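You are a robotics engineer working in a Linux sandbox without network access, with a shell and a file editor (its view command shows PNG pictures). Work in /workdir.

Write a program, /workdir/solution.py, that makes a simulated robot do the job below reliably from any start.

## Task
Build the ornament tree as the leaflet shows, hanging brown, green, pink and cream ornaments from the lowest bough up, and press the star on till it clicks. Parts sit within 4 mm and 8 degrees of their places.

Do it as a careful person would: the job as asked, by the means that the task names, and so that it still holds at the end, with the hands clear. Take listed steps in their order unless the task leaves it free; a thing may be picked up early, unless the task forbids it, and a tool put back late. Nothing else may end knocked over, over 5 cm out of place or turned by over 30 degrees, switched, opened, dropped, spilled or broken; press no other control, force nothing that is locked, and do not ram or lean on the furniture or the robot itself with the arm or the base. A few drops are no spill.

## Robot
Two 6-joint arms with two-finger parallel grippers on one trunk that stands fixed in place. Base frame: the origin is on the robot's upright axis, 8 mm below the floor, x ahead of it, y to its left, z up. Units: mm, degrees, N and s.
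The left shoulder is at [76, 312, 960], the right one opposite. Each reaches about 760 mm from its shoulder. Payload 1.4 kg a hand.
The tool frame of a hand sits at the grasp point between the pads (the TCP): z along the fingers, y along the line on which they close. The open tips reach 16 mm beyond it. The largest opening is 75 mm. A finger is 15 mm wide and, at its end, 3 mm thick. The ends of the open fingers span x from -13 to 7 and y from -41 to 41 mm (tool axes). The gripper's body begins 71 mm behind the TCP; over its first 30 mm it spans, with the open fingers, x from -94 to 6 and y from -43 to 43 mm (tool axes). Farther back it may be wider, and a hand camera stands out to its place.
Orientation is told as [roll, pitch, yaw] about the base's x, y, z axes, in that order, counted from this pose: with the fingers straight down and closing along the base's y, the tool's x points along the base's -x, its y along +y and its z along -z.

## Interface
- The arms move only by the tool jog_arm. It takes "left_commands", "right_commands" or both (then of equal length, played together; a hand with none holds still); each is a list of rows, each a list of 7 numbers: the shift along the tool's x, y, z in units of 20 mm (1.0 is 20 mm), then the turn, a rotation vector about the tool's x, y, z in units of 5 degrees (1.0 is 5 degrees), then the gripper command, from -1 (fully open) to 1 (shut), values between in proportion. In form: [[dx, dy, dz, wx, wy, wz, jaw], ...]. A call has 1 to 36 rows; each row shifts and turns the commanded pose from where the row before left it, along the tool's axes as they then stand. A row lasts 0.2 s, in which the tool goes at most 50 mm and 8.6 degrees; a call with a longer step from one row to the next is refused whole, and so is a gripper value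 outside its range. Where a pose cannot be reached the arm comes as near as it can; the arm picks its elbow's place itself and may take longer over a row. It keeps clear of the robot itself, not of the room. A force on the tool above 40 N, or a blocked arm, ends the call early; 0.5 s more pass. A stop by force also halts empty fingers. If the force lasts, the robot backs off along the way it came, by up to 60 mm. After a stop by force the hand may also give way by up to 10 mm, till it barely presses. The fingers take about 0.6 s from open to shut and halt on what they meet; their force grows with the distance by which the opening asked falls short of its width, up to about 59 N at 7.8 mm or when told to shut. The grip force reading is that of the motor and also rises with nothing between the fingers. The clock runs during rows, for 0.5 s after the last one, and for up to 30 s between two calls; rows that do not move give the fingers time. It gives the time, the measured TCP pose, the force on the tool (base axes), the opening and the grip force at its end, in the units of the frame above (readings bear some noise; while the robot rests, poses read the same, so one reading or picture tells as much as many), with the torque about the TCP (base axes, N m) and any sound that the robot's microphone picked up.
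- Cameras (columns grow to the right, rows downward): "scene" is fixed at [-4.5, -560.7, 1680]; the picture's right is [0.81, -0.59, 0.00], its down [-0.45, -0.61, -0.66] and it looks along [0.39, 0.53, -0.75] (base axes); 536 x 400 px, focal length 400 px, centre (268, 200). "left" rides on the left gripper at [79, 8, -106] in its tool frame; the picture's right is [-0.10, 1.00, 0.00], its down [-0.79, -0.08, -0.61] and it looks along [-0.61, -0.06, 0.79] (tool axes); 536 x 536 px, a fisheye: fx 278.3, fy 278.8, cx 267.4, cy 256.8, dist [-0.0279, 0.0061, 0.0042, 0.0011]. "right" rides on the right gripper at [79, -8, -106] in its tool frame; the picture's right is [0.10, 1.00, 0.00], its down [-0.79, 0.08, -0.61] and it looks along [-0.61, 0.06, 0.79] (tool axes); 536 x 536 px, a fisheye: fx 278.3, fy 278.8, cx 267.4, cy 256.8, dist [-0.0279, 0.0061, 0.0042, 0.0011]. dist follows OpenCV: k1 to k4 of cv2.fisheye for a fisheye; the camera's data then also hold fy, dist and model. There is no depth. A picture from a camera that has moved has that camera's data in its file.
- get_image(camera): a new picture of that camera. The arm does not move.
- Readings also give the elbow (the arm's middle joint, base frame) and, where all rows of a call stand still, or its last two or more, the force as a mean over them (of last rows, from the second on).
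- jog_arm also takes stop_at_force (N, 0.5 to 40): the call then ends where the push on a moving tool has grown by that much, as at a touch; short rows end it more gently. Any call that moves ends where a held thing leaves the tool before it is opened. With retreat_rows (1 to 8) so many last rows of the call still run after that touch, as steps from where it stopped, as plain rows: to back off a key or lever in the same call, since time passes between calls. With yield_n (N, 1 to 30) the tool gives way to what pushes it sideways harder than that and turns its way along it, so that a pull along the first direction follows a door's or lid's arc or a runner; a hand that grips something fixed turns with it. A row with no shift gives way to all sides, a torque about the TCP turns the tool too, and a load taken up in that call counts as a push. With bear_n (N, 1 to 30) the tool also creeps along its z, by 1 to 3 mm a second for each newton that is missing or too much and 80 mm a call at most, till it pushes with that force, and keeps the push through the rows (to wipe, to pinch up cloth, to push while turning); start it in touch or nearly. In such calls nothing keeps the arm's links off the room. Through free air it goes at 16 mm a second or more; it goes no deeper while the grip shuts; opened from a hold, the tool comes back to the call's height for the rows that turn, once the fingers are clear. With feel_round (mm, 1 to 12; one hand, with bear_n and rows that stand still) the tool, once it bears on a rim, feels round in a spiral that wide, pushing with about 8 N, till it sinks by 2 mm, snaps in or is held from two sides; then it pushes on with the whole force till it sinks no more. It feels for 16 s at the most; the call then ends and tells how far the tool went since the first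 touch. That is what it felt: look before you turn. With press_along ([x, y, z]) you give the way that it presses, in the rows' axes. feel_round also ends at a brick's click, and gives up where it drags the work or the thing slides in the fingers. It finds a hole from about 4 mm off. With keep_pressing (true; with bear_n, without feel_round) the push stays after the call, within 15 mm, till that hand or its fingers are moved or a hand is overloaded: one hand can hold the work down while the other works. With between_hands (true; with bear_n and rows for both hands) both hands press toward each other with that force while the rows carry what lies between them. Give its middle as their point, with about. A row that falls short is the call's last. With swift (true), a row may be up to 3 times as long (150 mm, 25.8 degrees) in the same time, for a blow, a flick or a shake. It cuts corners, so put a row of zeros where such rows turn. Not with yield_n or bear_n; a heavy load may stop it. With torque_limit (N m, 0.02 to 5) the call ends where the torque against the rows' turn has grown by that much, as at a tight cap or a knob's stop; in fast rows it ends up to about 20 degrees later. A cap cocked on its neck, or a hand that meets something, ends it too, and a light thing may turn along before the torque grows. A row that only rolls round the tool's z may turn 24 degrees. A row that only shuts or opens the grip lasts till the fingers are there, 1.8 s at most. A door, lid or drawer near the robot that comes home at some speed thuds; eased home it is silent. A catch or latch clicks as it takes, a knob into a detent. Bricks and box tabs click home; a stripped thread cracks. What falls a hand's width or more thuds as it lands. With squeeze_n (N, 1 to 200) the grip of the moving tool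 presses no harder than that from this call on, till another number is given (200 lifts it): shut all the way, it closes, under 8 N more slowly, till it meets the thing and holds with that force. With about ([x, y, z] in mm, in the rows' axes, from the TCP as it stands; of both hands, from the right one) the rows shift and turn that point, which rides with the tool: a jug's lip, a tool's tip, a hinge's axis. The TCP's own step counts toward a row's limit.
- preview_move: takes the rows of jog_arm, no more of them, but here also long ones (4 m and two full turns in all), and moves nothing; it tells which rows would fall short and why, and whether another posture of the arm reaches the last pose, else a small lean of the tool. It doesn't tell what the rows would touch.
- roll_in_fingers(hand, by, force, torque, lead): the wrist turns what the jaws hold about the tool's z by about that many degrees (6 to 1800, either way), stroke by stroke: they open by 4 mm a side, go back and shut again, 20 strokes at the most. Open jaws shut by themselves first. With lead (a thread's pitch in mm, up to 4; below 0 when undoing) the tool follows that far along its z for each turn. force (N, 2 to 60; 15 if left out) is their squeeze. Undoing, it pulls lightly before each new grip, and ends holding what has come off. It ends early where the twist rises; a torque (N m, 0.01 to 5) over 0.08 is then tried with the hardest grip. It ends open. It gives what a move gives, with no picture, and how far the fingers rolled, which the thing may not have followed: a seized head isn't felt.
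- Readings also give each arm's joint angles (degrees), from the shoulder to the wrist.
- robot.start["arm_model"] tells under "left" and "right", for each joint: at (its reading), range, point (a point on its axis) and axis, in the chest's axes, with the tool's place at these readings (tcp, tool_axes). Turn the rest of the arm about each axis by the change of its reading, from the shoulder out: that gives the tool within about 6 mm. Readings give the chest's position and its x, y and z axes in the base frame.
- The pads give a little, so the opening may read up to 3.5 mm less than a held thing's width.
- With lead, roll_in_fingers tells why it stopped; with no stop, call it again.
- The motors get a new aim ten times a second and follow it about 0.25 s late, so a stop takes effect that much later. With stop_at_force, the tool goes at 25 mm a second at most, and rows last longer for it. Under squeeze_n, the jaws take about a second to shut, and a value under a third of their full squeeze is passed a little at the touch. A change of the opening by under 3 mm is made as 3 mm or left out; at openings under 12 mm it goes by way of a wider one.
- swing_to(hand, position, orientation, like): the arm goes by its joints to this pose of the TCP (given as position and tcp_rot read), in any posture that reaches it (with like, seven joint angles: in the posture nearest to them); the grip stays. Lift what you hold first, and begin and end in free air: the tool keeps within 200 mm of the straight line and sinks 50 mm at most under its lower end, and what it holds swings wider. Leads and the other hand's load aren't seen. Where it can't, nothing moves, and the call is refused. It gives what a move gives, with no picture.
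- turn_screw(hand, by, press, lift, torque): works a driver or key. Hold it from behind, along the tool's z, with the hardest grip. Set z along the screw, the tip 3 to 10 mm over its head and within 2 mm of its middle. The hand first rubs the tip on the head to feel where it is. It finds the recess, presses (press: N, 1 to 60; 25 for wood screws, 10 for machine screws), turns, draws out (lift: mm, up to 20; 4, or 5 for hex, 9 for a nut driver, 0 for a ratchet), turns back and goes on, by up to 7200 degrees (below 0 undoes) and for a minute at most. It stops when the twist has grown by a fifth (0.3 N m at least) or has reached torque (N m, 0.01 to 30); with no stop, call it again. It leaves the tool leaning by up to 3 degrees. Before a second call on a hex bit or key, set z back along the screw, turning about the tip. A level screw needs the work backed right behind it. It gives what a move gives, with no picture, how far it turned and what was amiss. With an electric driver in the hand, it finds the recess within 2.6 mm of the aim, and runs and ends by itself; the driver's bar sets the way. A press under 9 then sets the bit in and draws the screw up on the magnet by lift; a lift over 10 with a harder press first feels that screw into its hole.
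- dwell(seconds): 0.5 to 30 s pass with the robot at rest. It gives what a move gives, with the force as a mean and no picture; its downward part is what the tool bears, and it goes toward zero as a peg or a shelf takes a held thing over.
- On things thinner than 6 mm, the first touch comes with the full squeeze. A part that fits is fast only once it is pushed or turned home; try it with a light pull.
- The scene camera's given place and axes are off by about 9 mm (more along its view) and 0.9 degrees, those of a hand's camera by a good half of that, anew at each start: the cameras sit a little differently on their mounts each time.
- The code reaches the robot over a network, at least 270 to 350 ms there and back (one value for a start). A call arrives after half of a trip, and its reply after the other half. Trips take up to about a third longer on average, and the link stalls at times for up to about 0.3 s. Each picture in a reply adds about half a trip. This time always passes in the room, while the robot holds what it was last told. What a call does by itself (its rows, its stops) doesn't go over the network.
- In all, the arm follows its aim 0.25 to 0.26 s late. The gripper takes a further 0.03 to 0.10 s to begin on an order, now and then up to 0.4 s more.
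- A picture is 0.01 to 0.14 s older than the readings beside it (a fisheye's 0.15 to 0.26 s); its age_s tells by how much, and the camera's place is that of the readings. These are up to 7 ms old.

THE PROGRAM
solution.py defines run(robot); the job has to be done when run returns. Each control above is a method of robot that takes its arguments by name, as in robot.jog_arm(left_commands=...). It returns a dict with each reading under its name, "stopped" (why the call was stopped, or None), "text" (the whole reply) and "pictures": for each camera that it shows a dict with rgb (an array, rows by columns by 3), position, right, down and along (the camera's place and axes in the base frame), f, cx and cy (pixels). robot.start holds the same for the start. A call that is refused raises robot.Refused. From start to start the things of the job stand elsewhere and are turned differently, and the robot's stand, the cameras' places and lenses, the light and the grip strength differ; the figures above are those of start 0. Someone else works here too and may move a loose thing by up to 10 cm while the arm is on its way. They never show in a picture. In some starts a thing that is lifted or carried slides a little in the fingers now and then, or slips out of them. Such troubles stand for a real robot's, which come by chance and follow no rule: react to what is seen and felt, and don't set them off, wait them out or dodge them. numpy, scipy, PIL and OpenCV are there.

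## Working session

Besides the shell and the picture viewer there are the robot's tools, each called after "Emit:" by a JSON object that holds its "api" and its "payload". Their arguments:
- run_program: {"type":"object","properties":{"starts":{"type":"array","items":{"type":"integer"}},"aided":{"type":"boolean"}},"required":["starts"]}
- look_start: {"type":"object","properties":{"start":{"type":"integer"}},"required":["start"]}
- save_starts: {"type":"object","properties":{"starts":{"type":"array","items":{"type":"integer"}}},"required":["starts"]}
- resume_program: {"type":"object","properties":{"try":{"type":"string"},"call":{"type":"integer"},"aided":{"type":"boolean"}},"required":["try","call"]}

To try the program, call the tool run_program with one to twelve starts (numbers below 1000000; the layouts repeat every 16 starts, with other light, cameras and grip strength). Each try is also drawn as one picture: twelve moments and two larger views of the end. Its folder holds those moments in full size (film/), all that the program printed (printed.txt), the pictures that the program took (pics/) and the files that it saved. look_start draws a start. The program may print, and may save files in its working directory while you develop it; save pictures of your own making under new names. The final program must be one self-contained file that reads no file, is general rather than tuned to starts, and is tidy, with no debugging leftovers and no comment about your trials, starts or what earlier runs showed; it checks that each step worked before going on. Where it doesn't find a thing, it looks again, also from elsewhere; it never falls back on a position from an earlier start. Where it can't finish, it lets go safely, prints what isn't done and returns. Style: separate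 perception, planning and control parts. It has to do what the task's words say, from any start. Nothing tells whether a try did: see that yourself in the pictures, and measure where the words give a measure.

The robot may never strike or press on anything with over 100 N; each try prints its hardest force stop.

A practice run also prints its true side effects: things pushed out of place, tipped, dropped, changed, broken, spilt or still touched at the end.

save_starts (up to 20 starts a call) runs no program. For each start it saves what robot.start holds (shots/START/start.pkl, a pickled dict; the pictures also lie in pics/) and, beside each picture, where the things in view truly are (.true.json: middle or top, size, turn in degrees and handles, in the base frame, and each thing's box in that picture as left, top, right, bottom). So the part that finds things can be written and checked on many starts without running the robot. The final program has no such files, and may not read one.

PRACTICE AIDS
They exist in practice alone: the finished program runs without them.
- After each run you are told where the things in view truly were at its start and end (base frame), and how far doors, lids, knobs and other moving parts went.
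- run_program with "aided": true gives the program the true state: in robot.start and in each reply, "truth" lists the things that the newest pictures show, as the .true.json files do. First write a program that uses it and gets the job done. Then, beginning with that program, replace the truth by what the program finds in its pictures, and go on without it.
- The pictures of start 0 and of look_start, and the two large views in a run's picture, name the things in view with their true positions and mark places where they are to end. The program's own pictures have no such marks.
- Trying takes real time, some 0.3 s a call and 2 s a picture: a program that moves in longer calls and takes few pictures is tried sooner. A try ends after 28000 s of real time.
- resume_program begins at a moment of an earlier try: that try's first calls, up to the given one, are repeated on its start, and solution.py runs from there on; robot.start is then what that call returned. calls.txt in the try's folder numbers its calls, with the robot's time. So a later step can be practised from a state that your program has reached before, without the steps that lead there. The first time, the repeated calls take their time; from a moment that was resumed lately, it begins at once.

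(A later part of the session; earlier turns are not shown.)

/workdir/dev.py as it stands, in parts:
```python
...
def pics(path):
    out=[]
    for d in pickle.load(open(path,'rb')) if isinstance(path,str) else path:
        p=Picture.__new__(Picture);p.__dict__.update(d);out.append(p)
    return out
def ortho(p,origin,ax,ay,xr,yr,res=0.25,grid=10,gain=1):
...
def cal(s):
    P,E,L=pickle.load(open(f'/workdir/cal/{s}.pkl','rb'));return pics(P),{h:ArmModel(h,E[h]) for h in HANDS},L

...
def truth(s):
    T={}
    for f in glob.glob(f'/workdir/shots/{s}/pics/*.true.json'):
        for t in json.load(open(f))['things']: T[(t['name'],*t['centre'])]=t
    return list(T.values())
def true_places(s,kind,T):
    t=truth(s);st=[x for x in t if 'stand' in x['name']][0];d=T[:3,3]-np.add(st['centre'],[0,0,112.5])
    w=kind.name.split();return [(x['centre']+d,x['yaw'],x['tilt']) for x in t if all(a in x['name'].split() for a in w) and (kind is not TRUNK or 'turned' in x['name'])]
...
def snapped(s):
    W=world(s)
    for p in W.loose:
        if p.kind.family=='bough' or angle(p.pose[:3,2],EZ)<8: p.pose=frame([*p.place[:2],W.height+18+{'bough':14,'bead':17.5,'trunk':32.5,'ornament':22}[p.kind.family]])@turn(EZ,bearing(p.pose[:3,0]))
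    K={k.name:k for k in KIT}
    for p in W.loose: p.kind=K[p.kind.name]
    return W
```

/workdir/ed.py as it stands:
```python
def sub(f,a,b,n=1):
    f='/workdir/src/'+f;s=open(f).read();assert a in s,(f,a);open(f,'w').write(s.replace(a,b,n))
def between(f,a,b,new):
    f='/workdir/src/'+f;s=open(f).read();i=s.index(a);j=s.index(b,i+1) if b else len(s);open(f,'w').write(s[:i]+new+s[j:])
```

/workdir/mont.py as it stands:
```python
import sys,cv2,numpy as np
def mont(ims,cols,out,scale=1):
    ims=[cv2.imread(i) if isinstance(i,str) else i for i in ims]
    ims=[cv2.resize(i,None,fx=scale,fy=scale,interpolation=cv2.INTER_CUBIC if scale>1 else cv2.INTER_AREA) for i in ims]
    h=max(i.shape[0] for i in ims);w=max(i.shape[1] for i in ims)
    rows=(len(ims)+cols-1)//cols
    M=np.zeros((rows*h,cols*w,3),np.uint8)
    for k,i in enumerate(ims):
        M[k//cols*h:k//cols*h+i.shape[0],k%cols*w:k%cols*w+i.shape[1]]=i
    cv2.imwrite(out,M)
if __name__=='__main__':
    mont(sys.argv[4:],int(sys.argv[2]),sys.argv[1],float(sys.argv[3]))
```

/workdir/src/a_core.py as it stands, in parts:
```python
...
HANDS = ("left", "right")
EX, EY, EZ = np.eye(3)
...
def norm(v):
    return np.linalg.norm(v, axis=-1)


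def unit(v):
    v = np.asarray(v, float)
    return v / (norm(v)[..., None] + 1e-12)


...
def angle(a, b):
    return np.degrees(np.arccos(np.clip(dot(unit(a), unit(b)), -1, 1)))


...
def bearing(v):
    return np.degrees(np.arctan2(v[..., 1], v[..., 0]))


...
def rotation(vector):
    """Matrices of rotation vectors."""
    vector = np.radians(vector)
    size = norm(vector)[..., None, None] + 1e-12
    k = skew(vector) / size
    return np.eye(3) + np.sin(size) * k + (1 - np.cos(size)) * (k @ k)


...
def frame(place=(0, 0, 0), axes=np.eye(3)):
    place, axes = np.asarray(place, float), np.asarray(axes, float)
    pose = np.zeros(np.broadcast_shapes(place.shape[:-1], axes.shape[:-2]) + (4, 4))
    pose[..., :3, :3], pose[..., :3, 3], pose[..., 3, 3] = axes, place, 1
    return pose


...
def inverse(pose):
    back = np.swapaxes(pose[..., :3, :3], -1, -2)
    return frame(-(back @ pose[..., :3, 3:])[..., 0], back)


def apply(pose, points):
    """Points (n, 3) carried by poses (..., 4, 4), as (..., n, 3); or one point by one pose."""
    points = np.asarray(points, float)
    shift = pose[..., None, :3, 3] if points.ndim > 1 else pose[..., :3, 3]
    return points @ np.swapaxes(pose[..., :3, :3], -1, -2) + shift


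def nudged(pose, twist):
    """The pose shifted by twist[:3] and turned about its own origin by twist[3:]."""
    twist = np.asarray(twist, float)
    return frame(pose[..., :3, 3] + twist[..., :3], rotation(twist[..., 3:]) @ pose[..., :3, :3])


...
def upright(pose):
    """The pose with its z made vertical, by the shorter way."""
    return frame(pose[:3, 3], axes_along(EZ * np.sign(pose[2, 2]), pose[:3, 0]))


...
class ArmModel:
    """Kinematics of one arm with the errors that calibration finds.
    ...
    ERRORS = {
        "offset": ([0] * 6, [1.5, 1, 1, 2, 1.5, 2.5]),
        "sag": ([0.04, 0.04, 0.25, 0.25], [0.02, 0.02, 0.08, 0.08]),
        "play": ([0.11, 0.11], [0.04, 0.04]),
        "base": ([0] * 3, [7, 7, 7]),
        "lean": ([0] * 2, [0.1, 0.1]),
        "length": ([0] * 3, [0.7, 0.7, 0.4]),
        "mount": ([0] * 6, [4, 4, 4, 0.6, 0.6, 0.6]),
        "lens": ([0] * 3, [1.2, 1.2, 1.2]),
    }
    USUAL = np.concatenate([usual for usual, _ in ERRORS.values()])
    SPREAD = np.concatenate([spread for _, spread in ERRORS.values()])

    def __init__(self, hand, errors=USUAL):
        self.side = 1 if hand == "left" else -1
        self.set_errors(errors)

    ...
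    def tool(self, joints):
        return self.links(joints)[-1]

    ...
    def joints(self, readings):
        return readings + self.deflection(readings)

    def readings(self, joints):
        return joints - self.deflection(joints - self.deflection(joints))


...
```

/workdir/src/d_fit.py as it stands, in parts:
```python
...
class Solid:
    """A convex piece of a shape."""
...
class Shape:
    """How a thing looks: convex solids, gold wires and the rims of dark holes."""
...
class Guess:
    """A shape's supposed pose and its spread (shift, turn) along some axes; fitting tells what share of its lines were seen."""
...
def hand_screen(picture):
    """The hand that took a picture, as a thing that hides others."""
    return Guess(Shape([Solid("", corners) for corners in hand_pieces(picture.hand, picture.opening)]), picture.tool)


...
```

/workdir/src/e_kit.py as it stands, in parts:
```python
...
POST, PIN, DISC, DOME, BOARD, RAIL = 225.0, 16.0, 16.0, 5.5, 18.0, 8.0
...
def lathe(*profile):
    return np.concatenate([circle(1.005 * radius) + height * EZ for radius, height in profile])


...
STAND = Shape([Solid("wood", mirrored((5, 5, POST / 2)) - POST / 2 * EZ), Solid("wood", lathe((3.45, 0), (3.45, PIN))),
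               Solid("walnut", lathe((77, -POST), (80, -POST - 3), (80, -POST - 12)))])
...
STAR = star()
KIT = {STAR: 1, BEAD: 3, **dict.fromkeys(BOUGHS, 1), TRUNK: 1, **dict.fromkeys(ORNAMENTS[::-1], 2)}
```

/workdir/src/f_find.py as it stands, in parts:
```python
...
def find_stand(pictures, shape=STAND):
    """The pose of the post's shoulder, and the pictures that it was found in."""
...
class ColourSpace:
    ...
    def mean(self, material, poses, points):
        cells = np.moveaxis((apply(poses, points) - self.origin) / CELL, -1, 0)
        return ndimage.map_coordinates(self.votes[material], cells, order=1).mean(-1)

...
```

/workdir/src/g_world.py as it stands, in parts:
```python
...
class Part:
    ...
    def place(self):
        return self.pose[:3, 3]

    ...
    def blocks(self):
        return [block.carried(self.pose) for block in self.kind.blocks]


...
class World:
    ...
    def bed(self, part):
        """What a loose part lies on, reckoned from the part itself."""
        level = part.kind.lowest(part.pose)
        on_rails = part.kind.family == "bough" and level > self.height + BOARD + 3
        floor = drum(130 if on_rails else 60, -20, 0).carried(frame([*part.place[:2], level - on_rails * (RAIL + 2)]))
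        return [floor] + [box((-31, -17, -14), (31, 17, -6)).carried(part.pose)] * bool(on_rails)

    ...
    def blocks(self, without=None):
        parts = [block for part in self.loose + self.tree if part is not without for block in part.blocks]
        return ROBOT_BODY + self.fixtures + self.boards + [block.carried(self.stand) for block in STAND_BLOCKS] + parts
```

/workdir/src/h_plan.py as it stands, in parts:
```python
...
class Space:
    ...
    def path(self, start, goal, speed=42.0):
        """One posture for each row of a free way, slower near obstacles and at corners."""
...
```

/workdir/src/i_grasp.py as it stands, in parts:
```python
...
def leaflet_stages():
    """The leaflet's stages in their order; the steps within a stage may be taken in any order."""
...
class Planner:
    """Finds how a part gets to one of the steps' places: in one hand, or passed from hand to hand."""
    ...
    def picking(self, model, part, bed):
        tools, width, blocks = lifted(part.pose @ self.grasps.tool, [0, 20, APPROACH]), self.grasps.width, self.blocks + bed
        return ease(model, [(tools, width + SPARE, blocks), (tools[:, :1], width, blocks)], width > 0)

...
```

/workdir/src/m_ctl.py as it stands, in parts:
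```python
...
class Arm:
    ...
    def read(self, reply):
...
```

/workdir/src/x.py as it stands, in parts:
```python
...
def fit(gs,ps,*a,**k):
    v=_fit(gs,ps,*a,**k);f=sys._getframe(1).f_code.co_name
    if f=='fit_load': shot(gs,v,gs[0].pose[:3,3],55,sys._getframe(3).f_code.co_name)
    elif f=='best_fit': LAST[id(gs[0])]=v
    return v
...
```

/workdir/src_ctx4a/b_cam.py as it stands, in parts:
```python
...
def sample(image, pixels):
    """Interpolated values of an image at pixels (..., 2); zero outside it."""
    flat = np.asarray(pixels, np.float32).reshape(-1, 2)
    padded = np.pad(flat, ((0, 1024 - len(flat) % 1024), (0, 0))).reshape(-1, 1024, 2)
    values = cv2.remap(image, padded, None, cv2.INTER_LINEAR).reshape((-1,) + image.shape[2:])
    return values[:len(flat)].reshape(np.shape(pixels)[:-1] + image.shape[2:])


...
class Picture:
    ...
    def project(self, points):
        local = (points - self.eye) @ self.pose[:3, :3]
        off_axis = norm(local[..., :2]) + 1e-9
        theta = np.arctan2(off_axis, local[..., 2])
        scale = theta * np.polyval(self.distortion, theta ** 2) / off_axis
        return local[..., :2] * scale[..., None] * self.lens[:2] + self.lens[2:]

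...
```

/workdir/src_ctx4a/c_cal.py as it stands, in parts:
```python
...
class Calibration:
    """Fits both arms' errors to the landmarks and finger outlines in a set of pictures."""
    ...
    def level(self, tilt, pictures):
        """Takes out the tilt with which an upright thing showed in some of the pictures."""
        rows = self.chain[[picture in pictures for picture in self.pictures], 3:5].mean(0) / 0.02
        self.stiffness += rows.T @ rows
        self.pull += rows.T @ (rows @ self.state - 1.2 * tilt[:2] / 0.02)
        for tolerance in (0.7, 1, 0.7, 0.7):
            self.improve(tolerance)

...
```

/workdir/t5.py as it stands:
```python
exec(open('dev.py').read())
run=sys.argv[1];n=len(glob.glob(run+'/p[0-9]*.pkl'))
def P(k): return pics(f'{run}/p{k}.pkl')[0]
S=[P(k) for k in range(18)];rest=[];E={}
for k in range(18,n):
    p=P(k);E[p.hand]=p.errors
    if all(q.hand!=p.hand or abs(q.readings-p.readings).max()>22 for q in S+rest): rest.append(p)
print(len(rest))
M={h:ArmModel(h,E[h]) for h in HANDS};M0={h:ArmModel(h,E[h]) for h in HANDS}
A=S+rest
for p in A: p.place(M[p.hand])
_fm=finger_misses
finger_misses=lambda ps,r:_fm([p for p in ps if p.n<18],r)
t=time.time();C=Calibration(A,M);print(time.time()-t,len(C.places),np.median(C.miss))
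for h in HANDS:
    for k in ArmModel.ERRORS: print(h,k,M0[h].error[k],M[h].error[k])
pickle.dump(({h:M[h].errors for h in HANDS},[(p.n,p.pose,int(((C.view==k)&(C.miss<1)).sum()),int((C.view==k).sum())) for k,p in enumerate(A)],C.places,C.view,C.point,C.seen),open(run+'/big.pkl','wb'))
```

```bash
cd /workdir && cat >> dev.py <<'EOF'

KINDS={k.name:k for k in KIT}
def P(run,k): return pics(f'/workdir/runs/{run}/p{k}.pkl')[0]
def pairs(run):
    """(holder picture, other picture) taken one after the other"""
    n=len(glob.glob(f'/workdir/runs/{run}/p[0-9]*.pkl'));A=[P(run,k) for k in range(18,n)];k=0
    while k<len(A)-1:
        a,b=A[k],A[k+1]
        if a.load and not b.load and a.hand!=b.hand and norm(b.eye-a.tool[:3,3])<300 and angle(a.tool[:3,3]-b.eye,b.pose[:3,2])<60: yield a,b;k+=1
        k+=1
EOF
cat > t6.py <<'EOF'
exec(open('dev.py').read())
run=sys.argv[1];E=pickle.load(open(f'runs/{run}/big.pkl','rb'))[0] if os.path.exists(f'runs/{run}/big.pkl') else None
last=None
for a,b in pairs(run):
    if last is not None and abs(b.readings-last).max()<1: continue
    last=b.readings;k=KINDS[a.load[0]];out=[]
    for big in (0,1)[:1+bool(E)]:
        if big:
            for p in (a,b): p.place(ArmModel(p.hand,E[p.hand]))
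        g=Guess(k.shape,a.tool@a.load[1],(5,5,5,6,6,6));v=fit([g,hand_screen(a)],[a,b],14,(6,0.5));c=g.pose[:3,3]
        d=apply(b.tool@inverse(v[1].tool),c)-apply(a.tool@inverse(v[0].tool),c);out+=[d.round().astype(int),round(g.merit,2)]
    if out[1]>.55: print(a.n,a.hand[0],k.name[:6],*out,a.readings.round().astype(int),b.readings.round().astype(int))
EOF
timeout 550 python3 t6.py 015_start14 | sed 's/  */ /g;s/\[ /[/g'
```

```text
27 l trunk [0 -2 -1] 0.78 [0 2 -1] 0.76 [37 -9 108 49 140 53] [29 47 45 56 35 95]
39 l longes [7 -10 -21] 0.6 [7 -6 -18] 0.6 [12 43 83 54 22 42] [71 30 93 39 145 -88]
42 r longes [-4 6 0] 0.83 [-4 2 0] 0.84 [42 34 109 -51 28 -89] [3 11 77 81 40 -107]
54 r brown [1 6 2] 0.73 [-1 0 0] 0.73 [18 20 113 -6 55 -45] [20 46 90 -23 27 39]
57 l brown [-2 1 6] 0.56 [-3 2 6] 0.56 [3 6 144 16 89 -49] [49 47 127 -67 44 -92]
67 l brown [-5 -8 -2] 0.67 [-2 -2 1] 0.67 [38 42 104 -50 79 59] [-6 44 85 40 20 70]
69 r brown [4 4 1] 0.61 [3 -1 -1] 0.61 [15 32 74 47 37 91] [21 5 125 -32 57 60]
71 r brown [4 6 3] 0.66 [2 1 1] 0.66 [4 10 134 -27 31 83] [36 16 133 -59 60 31]
79 r brown [2 7 1] 0.68 [0 3 -2] 0.68 [11 56 70 69 31 51] [41 21 143 -61 88 61]
85 l brown [-5 -3 3] 0.63 [-3 0 5] 0.62 [33 55 64 62 82 -43] [68 28 125 -37 116 -32]
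96 r bead [-2 4 3] 0.86 [-1 0 2] 0.87 [52 34 64 28 67 -14] [-16 5 92 74 64 53]
131 l long b [0 -8 -7] 0.61 [1 -4 -7] 0.62 [63 3 122 -14 156 54] [10 30 80 72 28 80]
134 r long b [-3 6 0] 0.84 [-3 2 0] 0.84 [45 35 108 -53 21 -88] [-1 8 76 79 39 -99]
147 r green [3 2 -4] 0.67 [4 0 -4] 0.67 [61 27 117 -15 73 -9] [8 -25 139 42 90 30]
168 l green [0 2 -2] 0.7 [-1 7 0] 0.7 [-16 55 89 38 20 32] [47 40 81 -13 85 13]
223 r short [0 3 1] 0.83 [1 0 1] 0.83 [37 46 88 -44 26 91] [-4 -16 113 33 42 17]
226 r short [0 5 2] 0.86 [2 2 0] 0.87 [37 49 84 -42 25 91] [-23 14 101 68 42 52]
239 l pink d [0 1 -3] 0.64 [-2 5 -2] 0.63 [-14 -16 147 17 50 -47] [43 52 57 17 52 61]
250 r pink d [1 5 0] 0.72 [2 1 -1] 0.72 [44 29 102 -2 73 -8] [-4 5 130 -8 36 44]
261 r bead [-1 4 2] 0.85 [0 0 1] 0.85 [52 32 69 24 68 -10] [-14 20 86 74 35 30]
273 l shorte [2 -1 -6] 0.63 [4 5 -3] 0.63 [19 42 83 25 28 -89] [24 15 123 -18 77 49]
275 l shorte [3 3 -4] 0.63 [5 8 -1] 0.64 [34 23 111 3 48 -80] [33 -13 148 -15 95 47]
278 r shorte [-1 3 1] 0.73 [0 -1 1] 0.74 [72 32 113 -55 149 92] [5 11 79 64 59 -59]
291 l cream [-1 -4 -2] 0.61 [-1 -1 -1] 0.6 [50 -2 120 61 136 89] [33 28 92 -19 19 -31]
301 l cream [-2 -5 -1] 0.68 [-1 0 2] 0.68 [13 42 74 50 38 86] [22 26 124 -50 52 54]
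303 r cream [-1 5 2] 0.83 [-2 -1 -1] 0.83 [17 24 112 -61 37 78] [12 28 76 40 22 86]
308 l cream [-4 -4 -2] 0.68 [-3 2 -1] 0.69 [24 14 110 -19 64 46] [10 39 70 44 20 93]
313 l cream [0 -3 0] 0.61 [-1 2 1] 0.62 [11 29 78 63 90 10] [67 24 108 -28 146 68]
```

```bash
cd /workdir && cat > t7.py <<'EOF'
exec(open('dev.py').read())
A={h:[] for h in HANDS}
for s in range(16):
    E=pickle.load(open(f'cal/{s}.pkl','rb'))[1]
    for h in HANDS: A[h].append(E[h])
for h in HANDS:
    m,sd=ArmModel(h,np.mean(A[h],0)),ArmModel(h,np.std(A[h],0))
    for k in m.ERRORS: print(h,k,m.error[k],sd.error[k])
EOF
timeout 550 python3 t7.py; cat mkcal.py; (timeout 500 python3 t5.py runs/015_start12 > /tmp/a.txt &  timeout 500 python3 t5.py runs/015_start2 > /tmp/b.txt; wait); cat /tmp/a.txt /tmp/b.txt | grep -v "length\|play"
```

```text
left offset [-0.09 -0.11 -0.03 -0.14  0.36 -1.01] [0.77 0.18 0.32 1.3  1.34 2.12]
left sag [0.04 0.04 0.27 0.23] [0.01 0.   0.02 0.01]
left play [0.11 0.11] [0.   0.01]
left base [-0.6   0.33 -1.25] [3.18 2.49 1.16]
left lean [ 0.04 -0.49] [0.13 0.19]
left length [ 0.18 -0.03 -0.01] [0.13 0.09 0.03]
left mount [ 0.85  1.48 -2.03 -0.15 -0.37 -0.3 ] [4.61 2.54 3.82 0.46 0.27 0.23]
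left lens [-0.18  1.35  1.36] [0.37 0.96 0.5 ]
right offset [-0.29  0.09 -0.05  0.12 -0.39  0.4 ] [0.65 0.23 0.37 2.14 1.83 2.37]
right sag [0.04 0.04 0.26 0.23] [0.01 0.   0.02 0.01]
right play [0.11 0.11] [0.   0.01]
right base [ 0.49 -0.15 -0.36] [3.21 2.46 1.59]
right lean [ 0.01 -0.32] [0.16 0.17]
right length [ 0.13 -0.05 -0.01] [0.17 0.11 0.02]
right mount [ 0.18  0.65  0.84  0.14 -0.45  0.12] [4.93 2.68 4.59 0.31 0.18 0.28]
right lens [-0.2  -0.97  0.85] [0.38 0.67 0.74]
exec(open('dev.py').read())
for s in map(int,sys.argv[1:]):
    P=pics(glob.glob(f'runs/00[67]_start{s}/pics.pkl')[0]);M={h:ArmModel(h) for h in HANDS};t0=time.time()
    C=Calibration(P,M);T,V=find_stand(P);C.level(np.degrees(np.cross(EZ,T[:3,2])),V);T,V=find_stand(P)
    t=[t for t in truth(s) if 'stand' in t['name']][0];d=T[:3,3]-np.add(t['centre'],[0,0,112.5])
    print(s,round(time.time()-t0),d,np.degrees(np.cross(EZ,T[:3,2])),wrap(bearing(T[:3,0])-t['yaw'],90).round(1),np.median(C.miss).round(2),np.array([M[h].error['offset'][1] for h in HANDS]))
    for p in P: p.__dict__.pop('likeness');p.__dict__.pop('colours')
    pickle.dump(([p.__dict__ for p in P],{h:M[h].errors for h in HANDS},(C.cloud,T)),open(f'cal/{s}.pkl','wb'))
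33
14.046549797058105 678 0.26764235362836597
left offset [ 0.38  0.01 -0.19 -2.4   0.69 -2.36] [ 0.9   0.18 -0.12 -2.3   0.75 -2.25]
left sag [0.03 0.04 0.27 0.21] [0.05 0.05 0.22 0.24]
left base [-3.69  1.74 -2.64] [-3.43  1.52  0.74]
left lean [ 0.04 -0.53] [ 0.04 -0.05]
left mount [ 0.21 -0.18 -1.66 -1.32 -0.91 -0.29] [ 0.49 -0.79 -1.82 -1.07 -0.59 -0.26]
left lens [-0.31  2.45  1.8 ] [0.28 0.11 0.09]
right offset [-0.74  0.56  0.3   0.2  -0.38  2.32] [-0.62  0.53  0.05  0.6  -0.36  2.38]
right sag [0.03 0.04 0.25 0.23] [0.03 0.04 0.28 0.25]
right base [ 3.67 -0.82  0.75] [ 3.47 -1.26 -0.4 ]
right lean [ 0.08 -0.34] [-0.04  0.04]
right mount [-1.83  7.54  4.94  0.65 -0.52 -0.05] [-1.85  7.65  4.82  0.6  -0.39 -0.06]
right lens [-0.26 -0.43  0.6 ] [0.18 0.07 0.23]
33
15.737878561019897 902 0.25389618224120525
left offset [ 1.64  0.33 -0.14 -0.08  1.89 -4.69] [ 1.53  0.42 -0.3   0.05  2.03 -4.6 ]
left sag [0.03 0.04 0.27 0.24] [0.05 0.03 0.35 0.3 ]
left base [-2.24 -2.9  -0.3 ] [-2.8  -3.33  1.05]
left lean [-0.03 -0.3 ] [0.05 0.01]
left mount [-8.36  6.25 -3.44  0.34 -0.62 -0.51] [-8.7   6.03 -3.04  0.3  -0.49 -0.6 ]
left lens [0.32 0.23 1.69] [-0.09  0.1   0.92]
right offset [-0.57  0.08  0.37  3.05  1.41 -2.4 ] [-0.32  0.36  0.02  3.29  1.38 -2.39]
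right sag [0.04 0.04 0.28 0.24] [0.04 0.03 0.27 0.27]
right base [ 2.16  3.17 -0.65] [ 3.23  3.13 -1.03]
right lean [-0.08 -0.16] [-0.04 -0.02]
right mount [-1.21 -0.24  1.7   0.29 -0.43 -0.02] [-1.34 -0.37  1.74  0.17 -0.37 -0.14]
right lens [-0.18 -0.39 -0.12] [-0.24  0.15 -0.12]
```

```bash
cd /workdir && cat > t8.py <<'EOF'
exec(open('dev.py').read())
# reference: relative place of a point as both hands see it
def reference(run):
    f=f'runs/{run}/ref.pkl'
    if os.path.exists(f): return pickle.load(open(f,'rb'))
    out=[];last=None
    for a,b in pairs(run):
        if last is not None and abs(b.readings-last).max()<1: continue
        last=b.readings;k=KINDS[a.load[0]]
        g=Guess(k.shape,a.tool@a.load[1],(5,5,5,6,6,6));v=fit([g,hand_screen(a)],[a,b],14,(6,0.5));c=g.pose[:3,3]
        if g.merit>.64: out.append({p.hand:(p.readings,apply(inverse(w.pose),c),p.mount) for p,w in zip((a,b),v)})
    pickle.dump(out,open(f,'wb'));return out
def between(ref,M):
    def at(h,r,x,m): return apply(M[h].tool(M[h].joints(r))@nudged(m,M[h].error['mount']),x)
    return np.array([at('left',*r['left'])-at('right',*r['right']) for r in ref])
def tilt(C,z):
    X=C.cloud[(abs(C.cloud[:,2]-z)<7)];A=np.c_[X[:,:2]-[450,0],np.ones(len(X))];w=np.ones(len(X))
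    for _ in range(10): c=np.linalg.lstsq(A*w[:,None],X[:,2]*w,rcond=None)[0];w=1/np.sqrt(1+((A@c-X[:,2])/1.)**2)
    return np.r_[np.degrees(c[:2]),c[2]-z]
S0=ArmModel.SPREAD.copy()
if __name__=='__main__':
  for run in sys.argv[1:]:
    ref=reference(run);s=int(run.split('start')[1]);t=[t for t in truth(s) if 'stand' in t['name']][0]
    for name,lens,lev,n in (('old',1.2,1,18),('nolevel',1.2,0,18),('tight',.2,0,18),('tight+lev',.2,1,18),('tight40',.2,0,42)):
        ArmModel.SPREAD=np.r_[S0[:-3],[lens]*3];M={h:ArmModel(h) for h in HANDS};A=[P(run,k) for k in range(n)]
        for p in A: p.place(M[p.hand])
        _fm=globals().get('_fm',finger_misses);finger_misses=lambda ps,r:_fm([p for p in ps if p.n<18],r)
        C=Calibration(A,M);T,V=find_stand(A[:18])
        if lev: C.level(np.degrees(np.cross(EZ,T[:3,2])),V);T,V=find_stand(A[:18])
        d=between(ref,M);print(s,f'{name:10}',len(d),d.mean(0).round(1),np.sqrt((d**2).sum(1).mean()).round(1),'stand',(T[:3,3]-np.add(t['centre'],[0,0,112.5])).round(1),np.degrees(T[:2,2]),'table',tilt(C,T[2,3]-241),flush=True)
EOF
(timeout 550 python3 t8.py 015_start14 015_start6 > /tmp/a.txt &  timeout 550 python3 t8.py 015_start2 015_start12 > /tmp/b.txt; wait); cat /tmp/a.txt /tmp/b.txt
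```

```text
14 old        18 [0.6 4.3 1.1] 5.6 stand [-2.9  2.4  0.1] [0.08 0.06] table [ 1.05  0.13 -0.87]
14 nolevel    18 [1.9 2.9 1.6] 5.1 stand [-1.   1.5 -5.1] [0.96 0.15] table [-1.    0.62  3.59]
14 tight      18 [1.7 2.3 1.9] 4.9 stand [-1.4  1.2 -4.8] [0.95 0.12] table [-0.14  0.21  0.18]
14 tight+lev  18 [-0.2  0.9  1.3] 4.2 stand [-4.1  1.1  1.6] [-0.14 -0.03] table [0.13 0.23 2.23]
14 tight40    18 [-0.2  0.5  0.5] 3.8 stand [-2.9  2.4 -4.3] [0.89 0.12] table [-0.07  0.1   1.58]
6 old        1 [-1.8  1.2 -0.4] 2.2 stand [ 6.1 -0.9 -0.2] [0.02 0.02] table [ 0.38 -0.67 -4.74]
6 nolevel    1 [0.2 1.  1.2] 1.6 stand [ 6.6  0.2 -3.4] [ 0.78 -0.01] table [0.22 0.25 2.72]
6 tight      1 [0.2 0.4 1. ] 1.1 stand [ 6.7 -0.2 -3. ] [ 0.74 -0.03] table [0.21 0.24 2.98]
6 tight+lev  1 [-1.5 -0.7 -1.4] 2.2 stand [ 6.  -1.9  0.5] [-0.12  0.04] table [  0.67  -3.43 -30.03]
6 tight40    1 [-0.8  1.   0.4] 1.4 stand [ 4.8  1.5 -2.2] [ 0.62 -0.03] table [0.06 0.37 2.65]/workdir/t8.py:30: RuntimeWarning: Mean of empty slice.
  d=between(ref,M);print(s,f'{name:10}',len(d),d.mean(0).round(1),np.sqrt((d**2).sum(1).mean()).round(1),'stand',(T[:3,3]-np.add(t['centre'],[0,0,112.5])).round(1),np.degrees(T[:2,2]),'table',tilt(C,T[2,3]-241),flush=True)
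numpy/_core/_methods.py:144: RuntimeWarning: invalid value encountered in scalar divide
  ret = ret.dtype.type(ret / rcount)
Traceback (most recent call last):
  File "/workdir/t8.py", line 30, in <module>
    d=between(ref,M);print(s,f'{name:10}',len(d),d.mean(0).round(1),np.sqrt((d**2).sum(1).mean()).round(1),'stand',(T[:3,3]-np.add(t['centre'],[0,0,112.5])).round(1),np.degrees(T[:2,2]),'table',tilt(C,T[2,3]-241),flush=True)
                                                                            ~~~~~~~~~~^^^
numpy.exceptions.AxisError: axis 1 is out of bounds for array of dimension 1
```

```bash
cd /workdir && cat > t9.py <<'EOF'
exec(open('dev.py').read())
ims=[]
for run in ('015_start14','015_start12','015_start2'):
    W=pickle.load(open(f'runs/{run}/w1.pkl','rb'));T=W['stand'];c=apply(T,-POST*EZ);n=len(glob.glob(f'runs/{run}/p[0-9]*.pkl'))
    A=[P(run,k) for k in range(min(n,110))];A=[p for p in A if angle(c-p.eye,p.pose[:3,2])<55 and sample(p.free,p.project(c[None]))[0]>0];A.sort(key=lambda p:unit(p.eye-c)[2])
    for p in A[:2]:
        d=unit((p.eye-c)*[1,1,0]);print(run,p.n,round(90-angle(p.eye-c,EZ)),norm(p.eye-c).round())
        ims.append(ortho(p,c,np.cross(EZ,d),EZ,(-100,100),(-50,40),0.25,gain=1.4))
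cv2.imwrite('v/a.png',np.vstack([np.hstack(ims[k:k+2]) for k in (0,2,4)]))
EOF
timeout 300 python3 t9.py
```

```text
015_start14 93 6 540.0
015_start14 94 6 540.0
015_start12 59 12 263.0
015_start12 61 14 268.0
015_start2 34 20 214.0
015_start2 33 23 200.0
```

View /workdir/v/a.png

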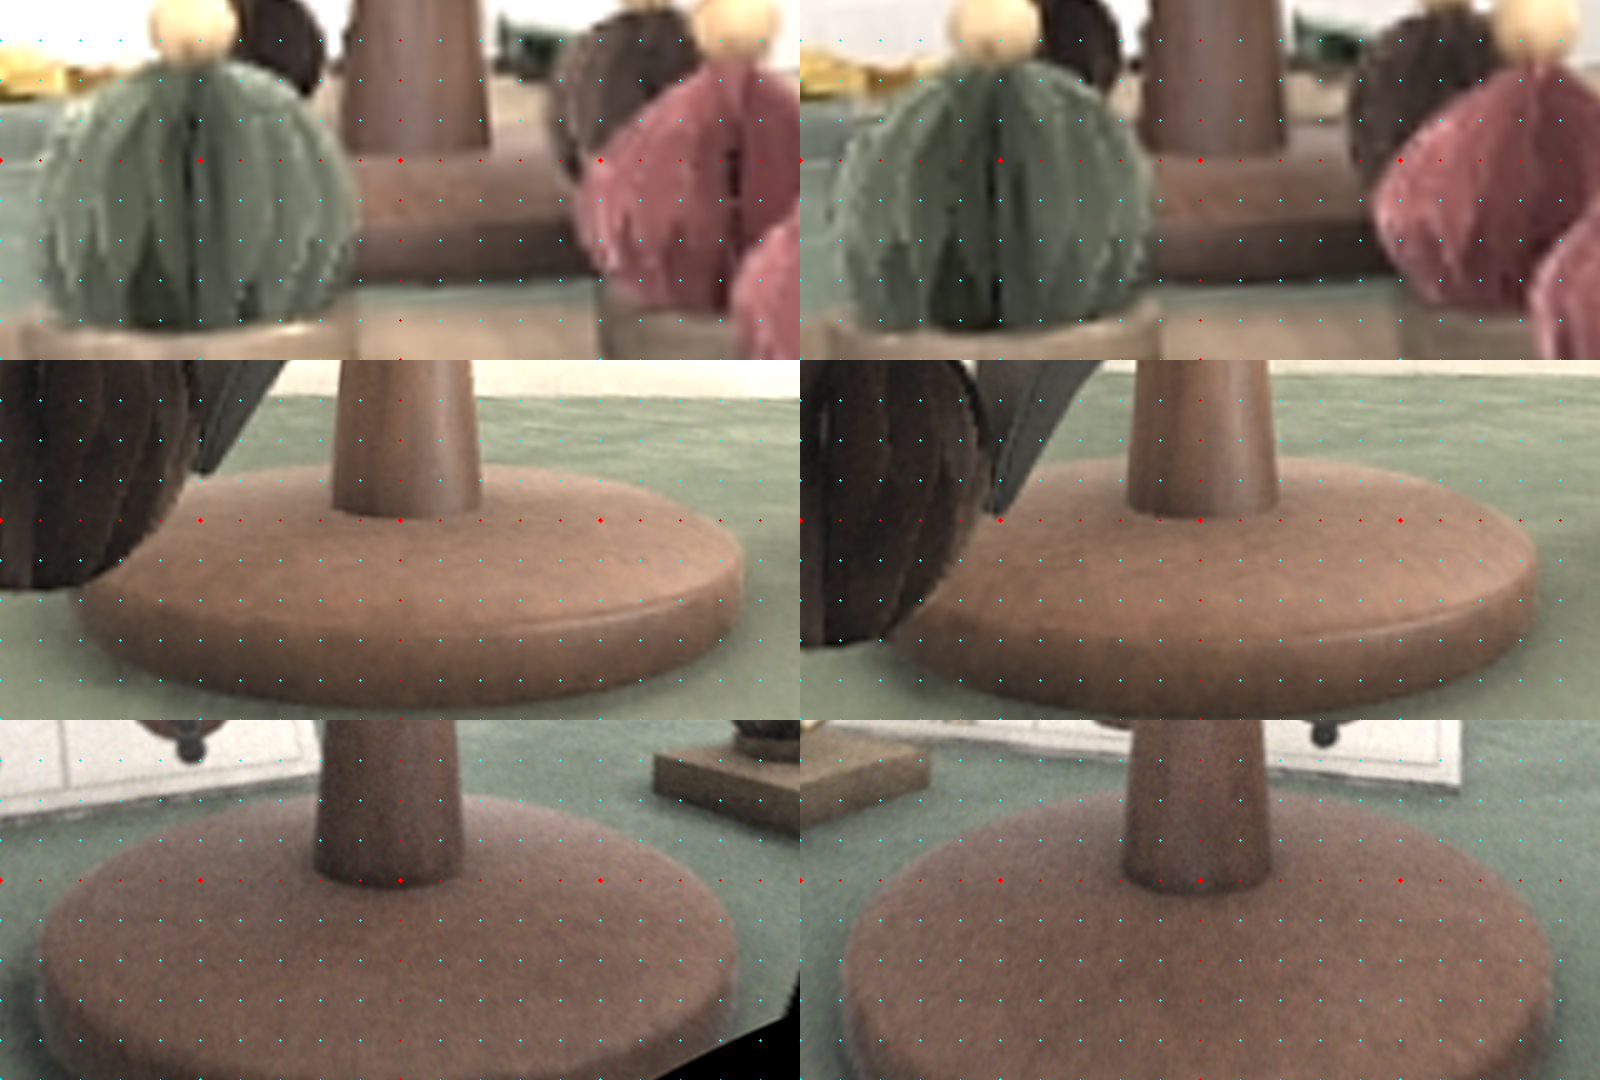

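```bash
cd /workdir && cat > t9.py <<'EOF'
exec(open('t8.py').read().split("if __name__")[0])
ArmModel.SPREAD=np.r_[S0[:-3],[.2]*3]
_fm=finger_misses;finger_misses=lambda ps,r:_fm([p for p in ps if p.n<18],r)
for run in sys.argv[1:]:
    s=int(run.split('start')[1]);t=[t for t in truth(s) if 'stand' in t['name']][0]
    M={h:ArmModel(h) for h in HANDS};A=[P(run,k) for k in range(42)]
    for p in A: p.place(M[p.hand])
    C=Calibration(A,M);T,V=find_stand(A[:18]);V=V+A[18:22]
    g=Guess(Shape(STAND.solids[:2]),T,(3,3,3,2,2,10));fit([g],V,3);T=g.pose
    print(s,'post alone',(T[:3,3]-np.add(t['centre'],[0,0,112.5])).round(1),np.degrees(T[:2,2]),g.support,'table',tilt(C,T[2,3]-241))
    for prof in (((77,16),(80,13),(80,4)),((25,22),(78,14),(80,12),(80,0)),((25,22),(78,13),(80,11),(80,1)),((25,22),(80,12),(80,0)),((25,22),(76,14),(80,10),(80,0)),((25,22),(80,14),(80,0))):
        d=Guess(Shape([Solid('walnut',lathe(*[(r,z-241) for r,z in prof]))]),upright(T),(5,5,5,.01,.01,.01));g=Guess(Shape(STAND.solids[:2]),upright(T),(3,3,3,.01,.01,10))
        fit([g,d],V,6,(.4,.04));print('  ',prof,(d.pose-g.pose)[:3,3].round(1),round(d.support,3))
EOF
(timeout 550 python3 t9.py 015_start14 015_start6 > /tmp/a.txt &  timeout 550 python3 t9.py 015_start2 015_start12 > /tmp/b.txt; wait); cat /tmp/a.txt /tmp/b.txt
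```

```text
14 post alone [-2.9  2.7 -4.7] [0.97 0.14] 0.8874546532731907 table [0.08 0.04 1.44]
   ((77, 16), (80, 13), (80, 4)) [-2.5 -0.5  1.3] 0.871
   ((25, 22), (78, 14), (80, 12), (80, 0)) [-2.5 -0.4  2.9] 0.878
   ((25, 22), (78, 13), (80, 11), (80, 1)) [-2.5 -0.5  3.5] 0.879
   ((25, 22), (80, 12), (80, 0)) [-2.6 -0.4  3. ] 0.877
   ((25, 22), (76, 14), (80, 10), (80, 0)) [-2.5 -0.5  4.4] 0.882
   ((25, 22), (80, 14), (80, 0)) [-2.5 -0.4  1.4] 0.852
6 post alone [ 4.8  2.1 -2.4] [ 0.65 -0.06] 0.8624336267094886 table [0.06 0.37 2.82]
   ((77, 16), (80, 13), (80, 4)) [-1.4 -0.2  1.1] 0.824
   ((25, 22), (78, 14), (80, 12), (80, 0)) [-1.5 -0.1  2.4] 0.834
   ((25, 22), (78, 13), (80, 11), (80, 1)) [-1.5 -0.2  3.2] 0.835
   ((25, 22), (80, 12), (80, 0)) [-1.5 -0.2  2.6] 0.836
   ((25, 22), (76, 14), (80, 10), (80, 0)) [-1.5 -0.1  4.1] 0.838
   ((25, 22), (80, 14), (80, 0)) [-1.5 -0.1  0.7] 0.816
2 post alone [-4.2 -3.3 -4.2] [ 0.51 -0.03] 0.8306321623029647 table [-1.21  0.45  4.36]
   ((77, 16), (80, 13), (80, 4)) [-1.   0.3  1.1] 0.824
   ((25, 22), (78, 14), (80, 12), (80, 0)) [-0.9  0.3  2.3] 0.814
   ((25, 22), (78, 13), (80, 11), (80, 1)) [-1.   0.3  3.2] 0.828
   ((25, 22), (80, 12), (80, 0)) [-0.9  0.3  2.4] 0.819
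   ((25, 22), (76, 14), (80, 10), (80, 0)) [-1.   0.3  4.1] 0.827
   ((25, 22), (80, 14), (80, 0)) [-0.9  0.3  0.5] 0.786
12 post alone [ 3.1  5.9 -9.2] [0.96 0.08] 0.8923370023627468 table [-1.12  0.35  7.17]
   ((77, 16), (80, 13), (80, 4)) [-2.4  0.   0.6] 0.874
   ((25, 22), (78, 14), (80, 12), (80, 0)) [-2.2  0.   1.9] 0.852
   ((25, 22), (78, 13), (80, 11), (80, 1)) [-2.4  0.   2.7] 0.879
   ((25, 22), (80, 12), (80, 0)) [-2.2  0.   2. ] 0.855
   ((25, 22), (76, 14), (80, 10), (80, 0)) [-2.4  0.   3.6] 0.877
   ((25, 22), (80, 14), (80, 0)) [-2.2  0.   0.2] 0.799
```

```bash
cd /workdir && cat par.sh; cat mkworld.py; cat > t10.py <<'EOF'
exec(open('dev.py').read())
S0=ArmModel.SPREAD.copy()
for s in map(int,sys.argv[1:]):
    W=snapped(s);out=[]
    for name,lens,lev in (('old',1.2,1.),('lev',.2,.85),('half',.2,.42),('gauge',.2,0)):
        ArmModel.SPREAD=np.r_[S0[:-3],[lens]*3];M={h:ArmModel(h) for h in HANDS};A=cal(s)[0]
        for p in A: p.place(M[p.hand])
        C=Calibration(A,M);T,V=find_stand(A)
        if lev: C.level(lev*np.degrees(np.cross(EZ,T[:3,2])),V);T,V=find_stand(A)
        G=frame(T[:3,3])@frame(axes=rotation(np.degrees(np.cross(T[:3,2],EZ))))@frame(-T[:3,3]);E=[];X=[]
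        for p in W.loose:
            if p.kind.family in('bead','bough') and abs(p.pose[2,2])>.99:
                vs=sorted([q for q in A if angle(p.place-q.eye,q.pose[:3,2])<55],key=lambda q:norm(q.eye-p.place))[:6]
                g=Guess(p.kind.shape,frame(T[:3,3]-W.stand[:3,3])@p.pose,(8,8,8,1,1,5));fit([g],vs,8);x=apply(G,g.pose[:3,3])
                t=min((c for c,_,_ in true_places(s,p.kind,T)),key=lambda c:norm(c-x),default=None)
                if t is not None and norm(x-t)<15: E.append(x-t+EZ*(p.kind.family=='bough'));X.append(x)
        E=np.array(E);out+=[name,E.mean(0).round(1),np.sqrt((E**2).mean(0)).round(1)]
    print(s,*out,flush=True)
EOF
timeout 570 ./par.sh t10.py | sed 's/  */ /g;s/\[ /[/g'
```

```text
#!/bin/bash
# par.sh script : runs it on layouts 0..15 in two processes
timeout ${2:-560} python3 $1 0 1 2 3 4 5 6 7 > o1 2>&1 & timeout ${2:-560} python3 $1 8 9 10 11 12 13 14 15 > o2 2>&1; wait; cat o1 o2
exec(open('dev.py').read())
for s in map(int,sys.argv[1:]):
    P,M,(L,T)=cal(s);t0=time.time();W=World(P,L,T);pickle.dump(W,open(f'cal/w{s}.pkl','wb'))
    ok=lambda p:any(norm(p.place-c)<27 for c,_,_ in true_places(s,p.kind,T))
    print(s,round(time.time()-t0),len(W.loose),'false',[(p.kind.name,p.place.round()) for p in W.loose if not ok(p) and p.kind is not STAR and 'cream' not in p.kind.name],'missing',{k.name:[(round(m,2),ok(p)) for m,p in W.suspects(k,P,6)] for k in KIT if W.missing(k)},flush=True)
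0 old [1. 0.4 0.2] [4.8 1.2 0.8] lev [0.8 0.4 1.3] [4.6 0.9 1.5] half [0.6 0.8 0.9] [4.8 1.1 1.2] gauge [0.4 1.1 0.5] [4.1 1.2 1.1]
1 old [0. 0.5 -1.2] [0.6 2.2 1.8] lev [0.1 0.2 -0.8] [0.7 1. 1.6] half [0.4 0.2 -1.2] [0.7 1.1 1.9] gauge [0.7 0.2 -1.7] [0.9 1.2 2.3]
2 old [-1.1 1.6 -0.5] [6.3 3. 2. ] lev [-1.2 1.6 -0.1] [6.4 3. 2. ] half [-1.2 1.7 -0.4] [6.2 3.3 2.1] gauge [-1.2 1.8 -0.6] [5.9 3.4 2.1]
3 old [-2.1 0.3 -0.9] [3.8 0.8 1. ] lev [-2. 0.2 -0.6] [4.9 1. 0.7] half [-2. 0.2 -0.7] [4.7 0.9 0.8] gauge [-2. 0.2 -0.9] [4.6 0.7 1. ]
4 old [0.3 1.1 0. ] [3.1 1.9 2. ] lev [0.1 1.2 0.7] [3.2 2.4 2.1] half [0.1 1.4 -0.1] [3.8 2. 2.1] gauge [0.1 1.6 -1. ] [3.7 1.8 2.4]
5 old [-0.6 0.3 -1.3] [5.2 1.9 1.5] lev [-0. 0.2 -0.7] [4.5 1.3 1. ] half [0.1 0.2 -1. ] [5. 1.5 1.3] gauge [0.3 0.2 -1.3] [5.7 1.9 1.7]
6 old [-0.4 0.3 -1. ] [4.8 1.6 1. ] lev [-0.3 0.3 -0.4] [5.3 1.5 0.4] half [-0.2 0.5 -0.9] [4.9 1.9 0.9] gauge [-0.2 0.7 -1.4] [3.6 2. 1.4]
7 old [-0.4 0.1 -1.2] [3.1 1.4 1.4] lev [-0.3 0.3 -0.9] [2.3 1.5 1.1] half [-0.2 0.3 -1.1] [2.6 1.6 1.2] gauge [0.1 0.5 -1.4] [2.2 1.8 1.4]
8 old [-0.5 0.1 -0.1] [4.9 1.3 0.9] lev [-0.4 0.2 1.4] [5.1 1.5 2. ] half [-0.4 0.3 0.8] [5.2 1.5 1.8] gauge [-0.3 0.5 0.2] [4.2 1.4 1.7]
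9 old [-1.2 0.1 -0.2] [2.2 0.6 0.9] lev [-1.3 0.1 0.2] [2. 0.4 1.2] half [-1.2 0.2 -0.1] [1.9 0.4 0.9] gauge [-1.2 0.2 -0.6] [2. 0.4 0.8]
10 old [-0. 1. -0.3] [4.2 2.1 1.4] lev [-0.2 1. 0.5] [3.6 1.6 1.6] half [0.1 1. -0. ] [3.7 2.1 1.5] gauge [0.2 1.1 -0.6] [3.4 2.5 1.6]
11 old [0.2 2.1 -2.8] [3. 3.2 3. ] lev [-0. 1.3 -1.7] [3.3 1.5 1.8] half [0.1 1.3 -1.9] [2.9 1.6 2. ] gauge [0.3 1.2 -2.2] [2.4 1.7 2.3]
12 old [-0.1 0.6 -1.1] [3.6 2.1 2.1] lev [0. 0.6 -0.4] [3.8 1.5 1.7] half [0.2 0.7 -0.6] [3.4 1.9 1.2] gauge [0.4 0.6 -0.9] [2.5 2.3 1. ]
13 old [0.1 0. -0.7] [1.2 1.4 0.8] lev [0.1 0.1 -0.1] [1.4 0.9 0.4] half [0. 0.3 -0.5] [1.1 1.3 0.5] gauge [0.2 0.3 -1. ] [1. 1.7 1.1]
14 old [-2.1 -0. -1.1] [3.4 2.1 1.1] lev [-1.8 0.2 -0.2] [2.9 1. 0.6] half [-1.6 0.4 -0.7] [3.2 1.3 0.8] gauge [-1.5 0.5 -1.3] [3.2 1.7 1.5]
15 old [-0.5 0.8 -0.8] [1.1 1.5 1. ] lev [-0.4 0.7 0. ] [0.7 1. 0.7] half [-0.2 0.7 -0.5] [0.7 1.3 0.7] gauge [-0. 0.8 -1. ] [0.8 1.7 1. ]
```

```bash
cd /workdir && cat > /tmp/e.py <<'EOF'
from ed import *
sub('a_core.py','"lens": ([0] * 3, [1.2, 1.2, 1.2])','"lens": ([0] * 3, [0.2, 0.2, 0.2])')
sub('c_cal.py','- 1.2 * tilt[:2] / 0.02','- tilt[:2] / 0.02')
EOF
PYTHONPATH=. python3 /tmp/e.py; timeout 280 ./par.sh mkcal.py | cut -c1-90; timeout 290 true
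```

```text
0 12 [-5.06  6.53 -1.75] [-0.01 -0.01  0.  ] -0.3 0.2 [-0.67  0.45]
1 11 [-2.52  2.81 -1.96] [-0.01  0.03  0.  ] 1.3 0.22 [-0.26  0.02]
2 11 [-2.17 -6.71 -3.66] [ 0.01  0.01 -0.  ] -7.9 0.19 [-0.    0.11]
3 11 [-1.63 -1.71 -2.24] [-0.03  0.02  0.  ] 1.4 0.22 [-0.02 -0.29]
4 12 [-1.45  0.69 -0.97] [ 0.01 -0.01  0.  ] 0.9 0.17 [-0.02  0.12]
5 13 [4.17 4.91 0.82] [-0.04  0.03  0.  ] -1.1 0.19 [-0.2  -0.32]
6 11 [ 5.3  -1.36  0.57] [-0.04  0.02  0.  ] -0.9 0.19 [-0.32  0.01]
7 11 [-1.81  3.32 -3.11] [ 0.02  0.06 -0.  ] -0.8 0.18 [-0.1  -0.06]
8 11 [-0.46 -0.23  1.45] [-0.08  0.01  0.  ] -3.7 0.19 [-0.43 -0.42]
9 11 [ 9.45  1.53 -1.48] [-0.03  0.06  0.  ] 2.0 0.21 [-0.37 -0.04]
10 11 [-12.89  -4.16  -1.42] [-0.01 -0.04  0.  ] -2.1 0.19 [-0.38  0.28]
11 11 [-2.05  2.08  0.64] [-0.01  0.13  0.  ] -0.3 0.22 [-0.01  0.23]
12 11 [ 4.45 -1.64 -4.43] [ 0.04  0.09 -0.  ] -4.5 0.2 [-0.06  0.23]
13 13 [-4.64 -0.5   0.47] [ 0.02  0.03 -0.  ] 1.8 0.18 [-0.45  0.02]
14 11 [-3.32  2.16 -1.03] [-0.    0.04  0.  ] -0.7 0.18 [-0.04 -0.11]
15 11 [-3.85  2.37 -1.45] [-0.02  0.02  0.  ] -3.2 0.18 [-0.13  0.21]
```

```bash
cd /workdir && timeout 570 ./par.sh mkworld.py | cut -c1-200
```

```text
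0 43 17 false [('green ball', array([ 340., -201.,  774.]))] missing {}
1 45 17 false [] missing {}
2 47 17 false [] missing {}
3 45 17 false [] missing {}
4 44 17 false [] missing {}
5 47 17 false [] missing {}
6 47 17 false [] missing {}
7 46 17 false [] missing {}
8 42 17 false [] missing {}
9 46 16 false [] missing {'green ball': [(np.float64(0.4), True), (np.float64(0.25), False)]}
10 45 17 false [] missing {}
11 46 17 false [] missing {}
12 46 17 false [] missing {}
13 45 17 false [] missing {}
14 48 17 false [] missing {}
15 44 17 false [] missing {}
```

```bash
cd /workdir && cat > t11.py <<'EOF'
exec(open('dev.py').read())
ims=[];rng=np.random.default_rng(0)
for s in range(16):
    W=snapped(s);A,M,_=cal(s);M=list(M.values());p=[p for p in W.loose if p.kind is STAR][0];W.loose=[p]
    q=min([q for q in A if angle(p.place-q.eye,q.pose[:3,2])<55 and sample(q.free,q.project(p.place[None]))[0]>0],key=lambda q:norm((q.eye-p.place)*[2,2,1]))
    im=ortho(q,p.place,-EY,EX,(-75,75),(-75,75),0.6,grid=0,gain=1.2);cv2.putText(im,str(s),(3,16),0,0.6,(255,255,255));ims.append(im)
    Pl=Planner(M,leaflet_stages()[-1],W.stand,W.blocks(p),W.table,rng);w=Pl.grasps.width
    print(s,(p.place-W.height*EZ).round(),'axis',round(bearing(p.pose[:3,2])),round(90-angle(p.pose[:3,2],EZ)),'slope',round(min(angle(p.pose[:3,1],EZ),angle(p.pose[:3,1],-EZ))),[[int((ok&(w==x)).sum()) for x in (20,10,35,50)] for ok in (Pl.picking(m,p,W.bed(p))>-99 for m in M)])
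cv2.imwrite('v/a.png',np.vstack([np.hstack(ims[k:k+8]) for k in (0,8)]))
EOF
timeout 500 python3 t11.py
```

```text
0 [340. 385.  14.] axis -128 -24 slope 31 [[159, 0, 86, 30], [0, 0, 0, 0]]
1 [439. 481.  12.] axis 33 14 slope 29 [[0, 0, 93, 83], [0, 0, 0, 0]]
2 [224. 485.  19.] axis -63 10 slope 29 [[77, 0, 51, 14], [0, 0, 0, 0]]
3 [401. 338.  16.] axis 65 10 slope 28 [[54, 0, 102, 60], [0, 0, 0, 0]]
4 [177. 500.  18.] axis -145 -26 slope 27 [[258, 0, 45, 1], [0, 0, 0, 0]]
5 [258. 400.  18.] axis 176 -26 slope 26 [[228, 0, 36, 0], [0, 0, 0, 0]]
6 [157. 527.  17.] axis -85 22 slope 41 [[0, 0, 47, 3], [0, 0, 0, 0]]
7 [506. 358.  15.] axis -119 -19 slope 20 [[43, 0, 38, 118], [0, 0, 0, 0]]
8 [295. 433.  25.] axis 177 -4 slope 4 [[59, 0, 146, 191], [0, 0, 0, 0]]
9 [330. 245.  26.] axis 124 -2 slope 3 [[51, 0, 296, 295], [9, 0, 4, 6]]
10 [300. 562.  29.] axis 171 -5 slope 14 [[160, 0, 135, 244], [0, 0, 0, 0]]
11 [371. 213.  18.] axis -61 -26 slope 28 [[389, 0, 41, 147], [33, 0, 1, 58]]
12 [431. 376.  20.] axis 104 -4 slope 6 [[100, 0, 2, 6], [0, 0, 0, 0]]
13 [239. 451.  15.] axis 95 3 slope 24 [[10, 0, 5, 0], [0, 0, 0, 0]]
14 [250. 421.  21.] axis -4 2 slope 4 [[0, 0, 17, 11], [0, 0, 0, 0]]
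15 [246. 445.  16.] axis 130 -25 slope 30 [[328, 0, 38, 23], [0, 0, 0, 0]]
```

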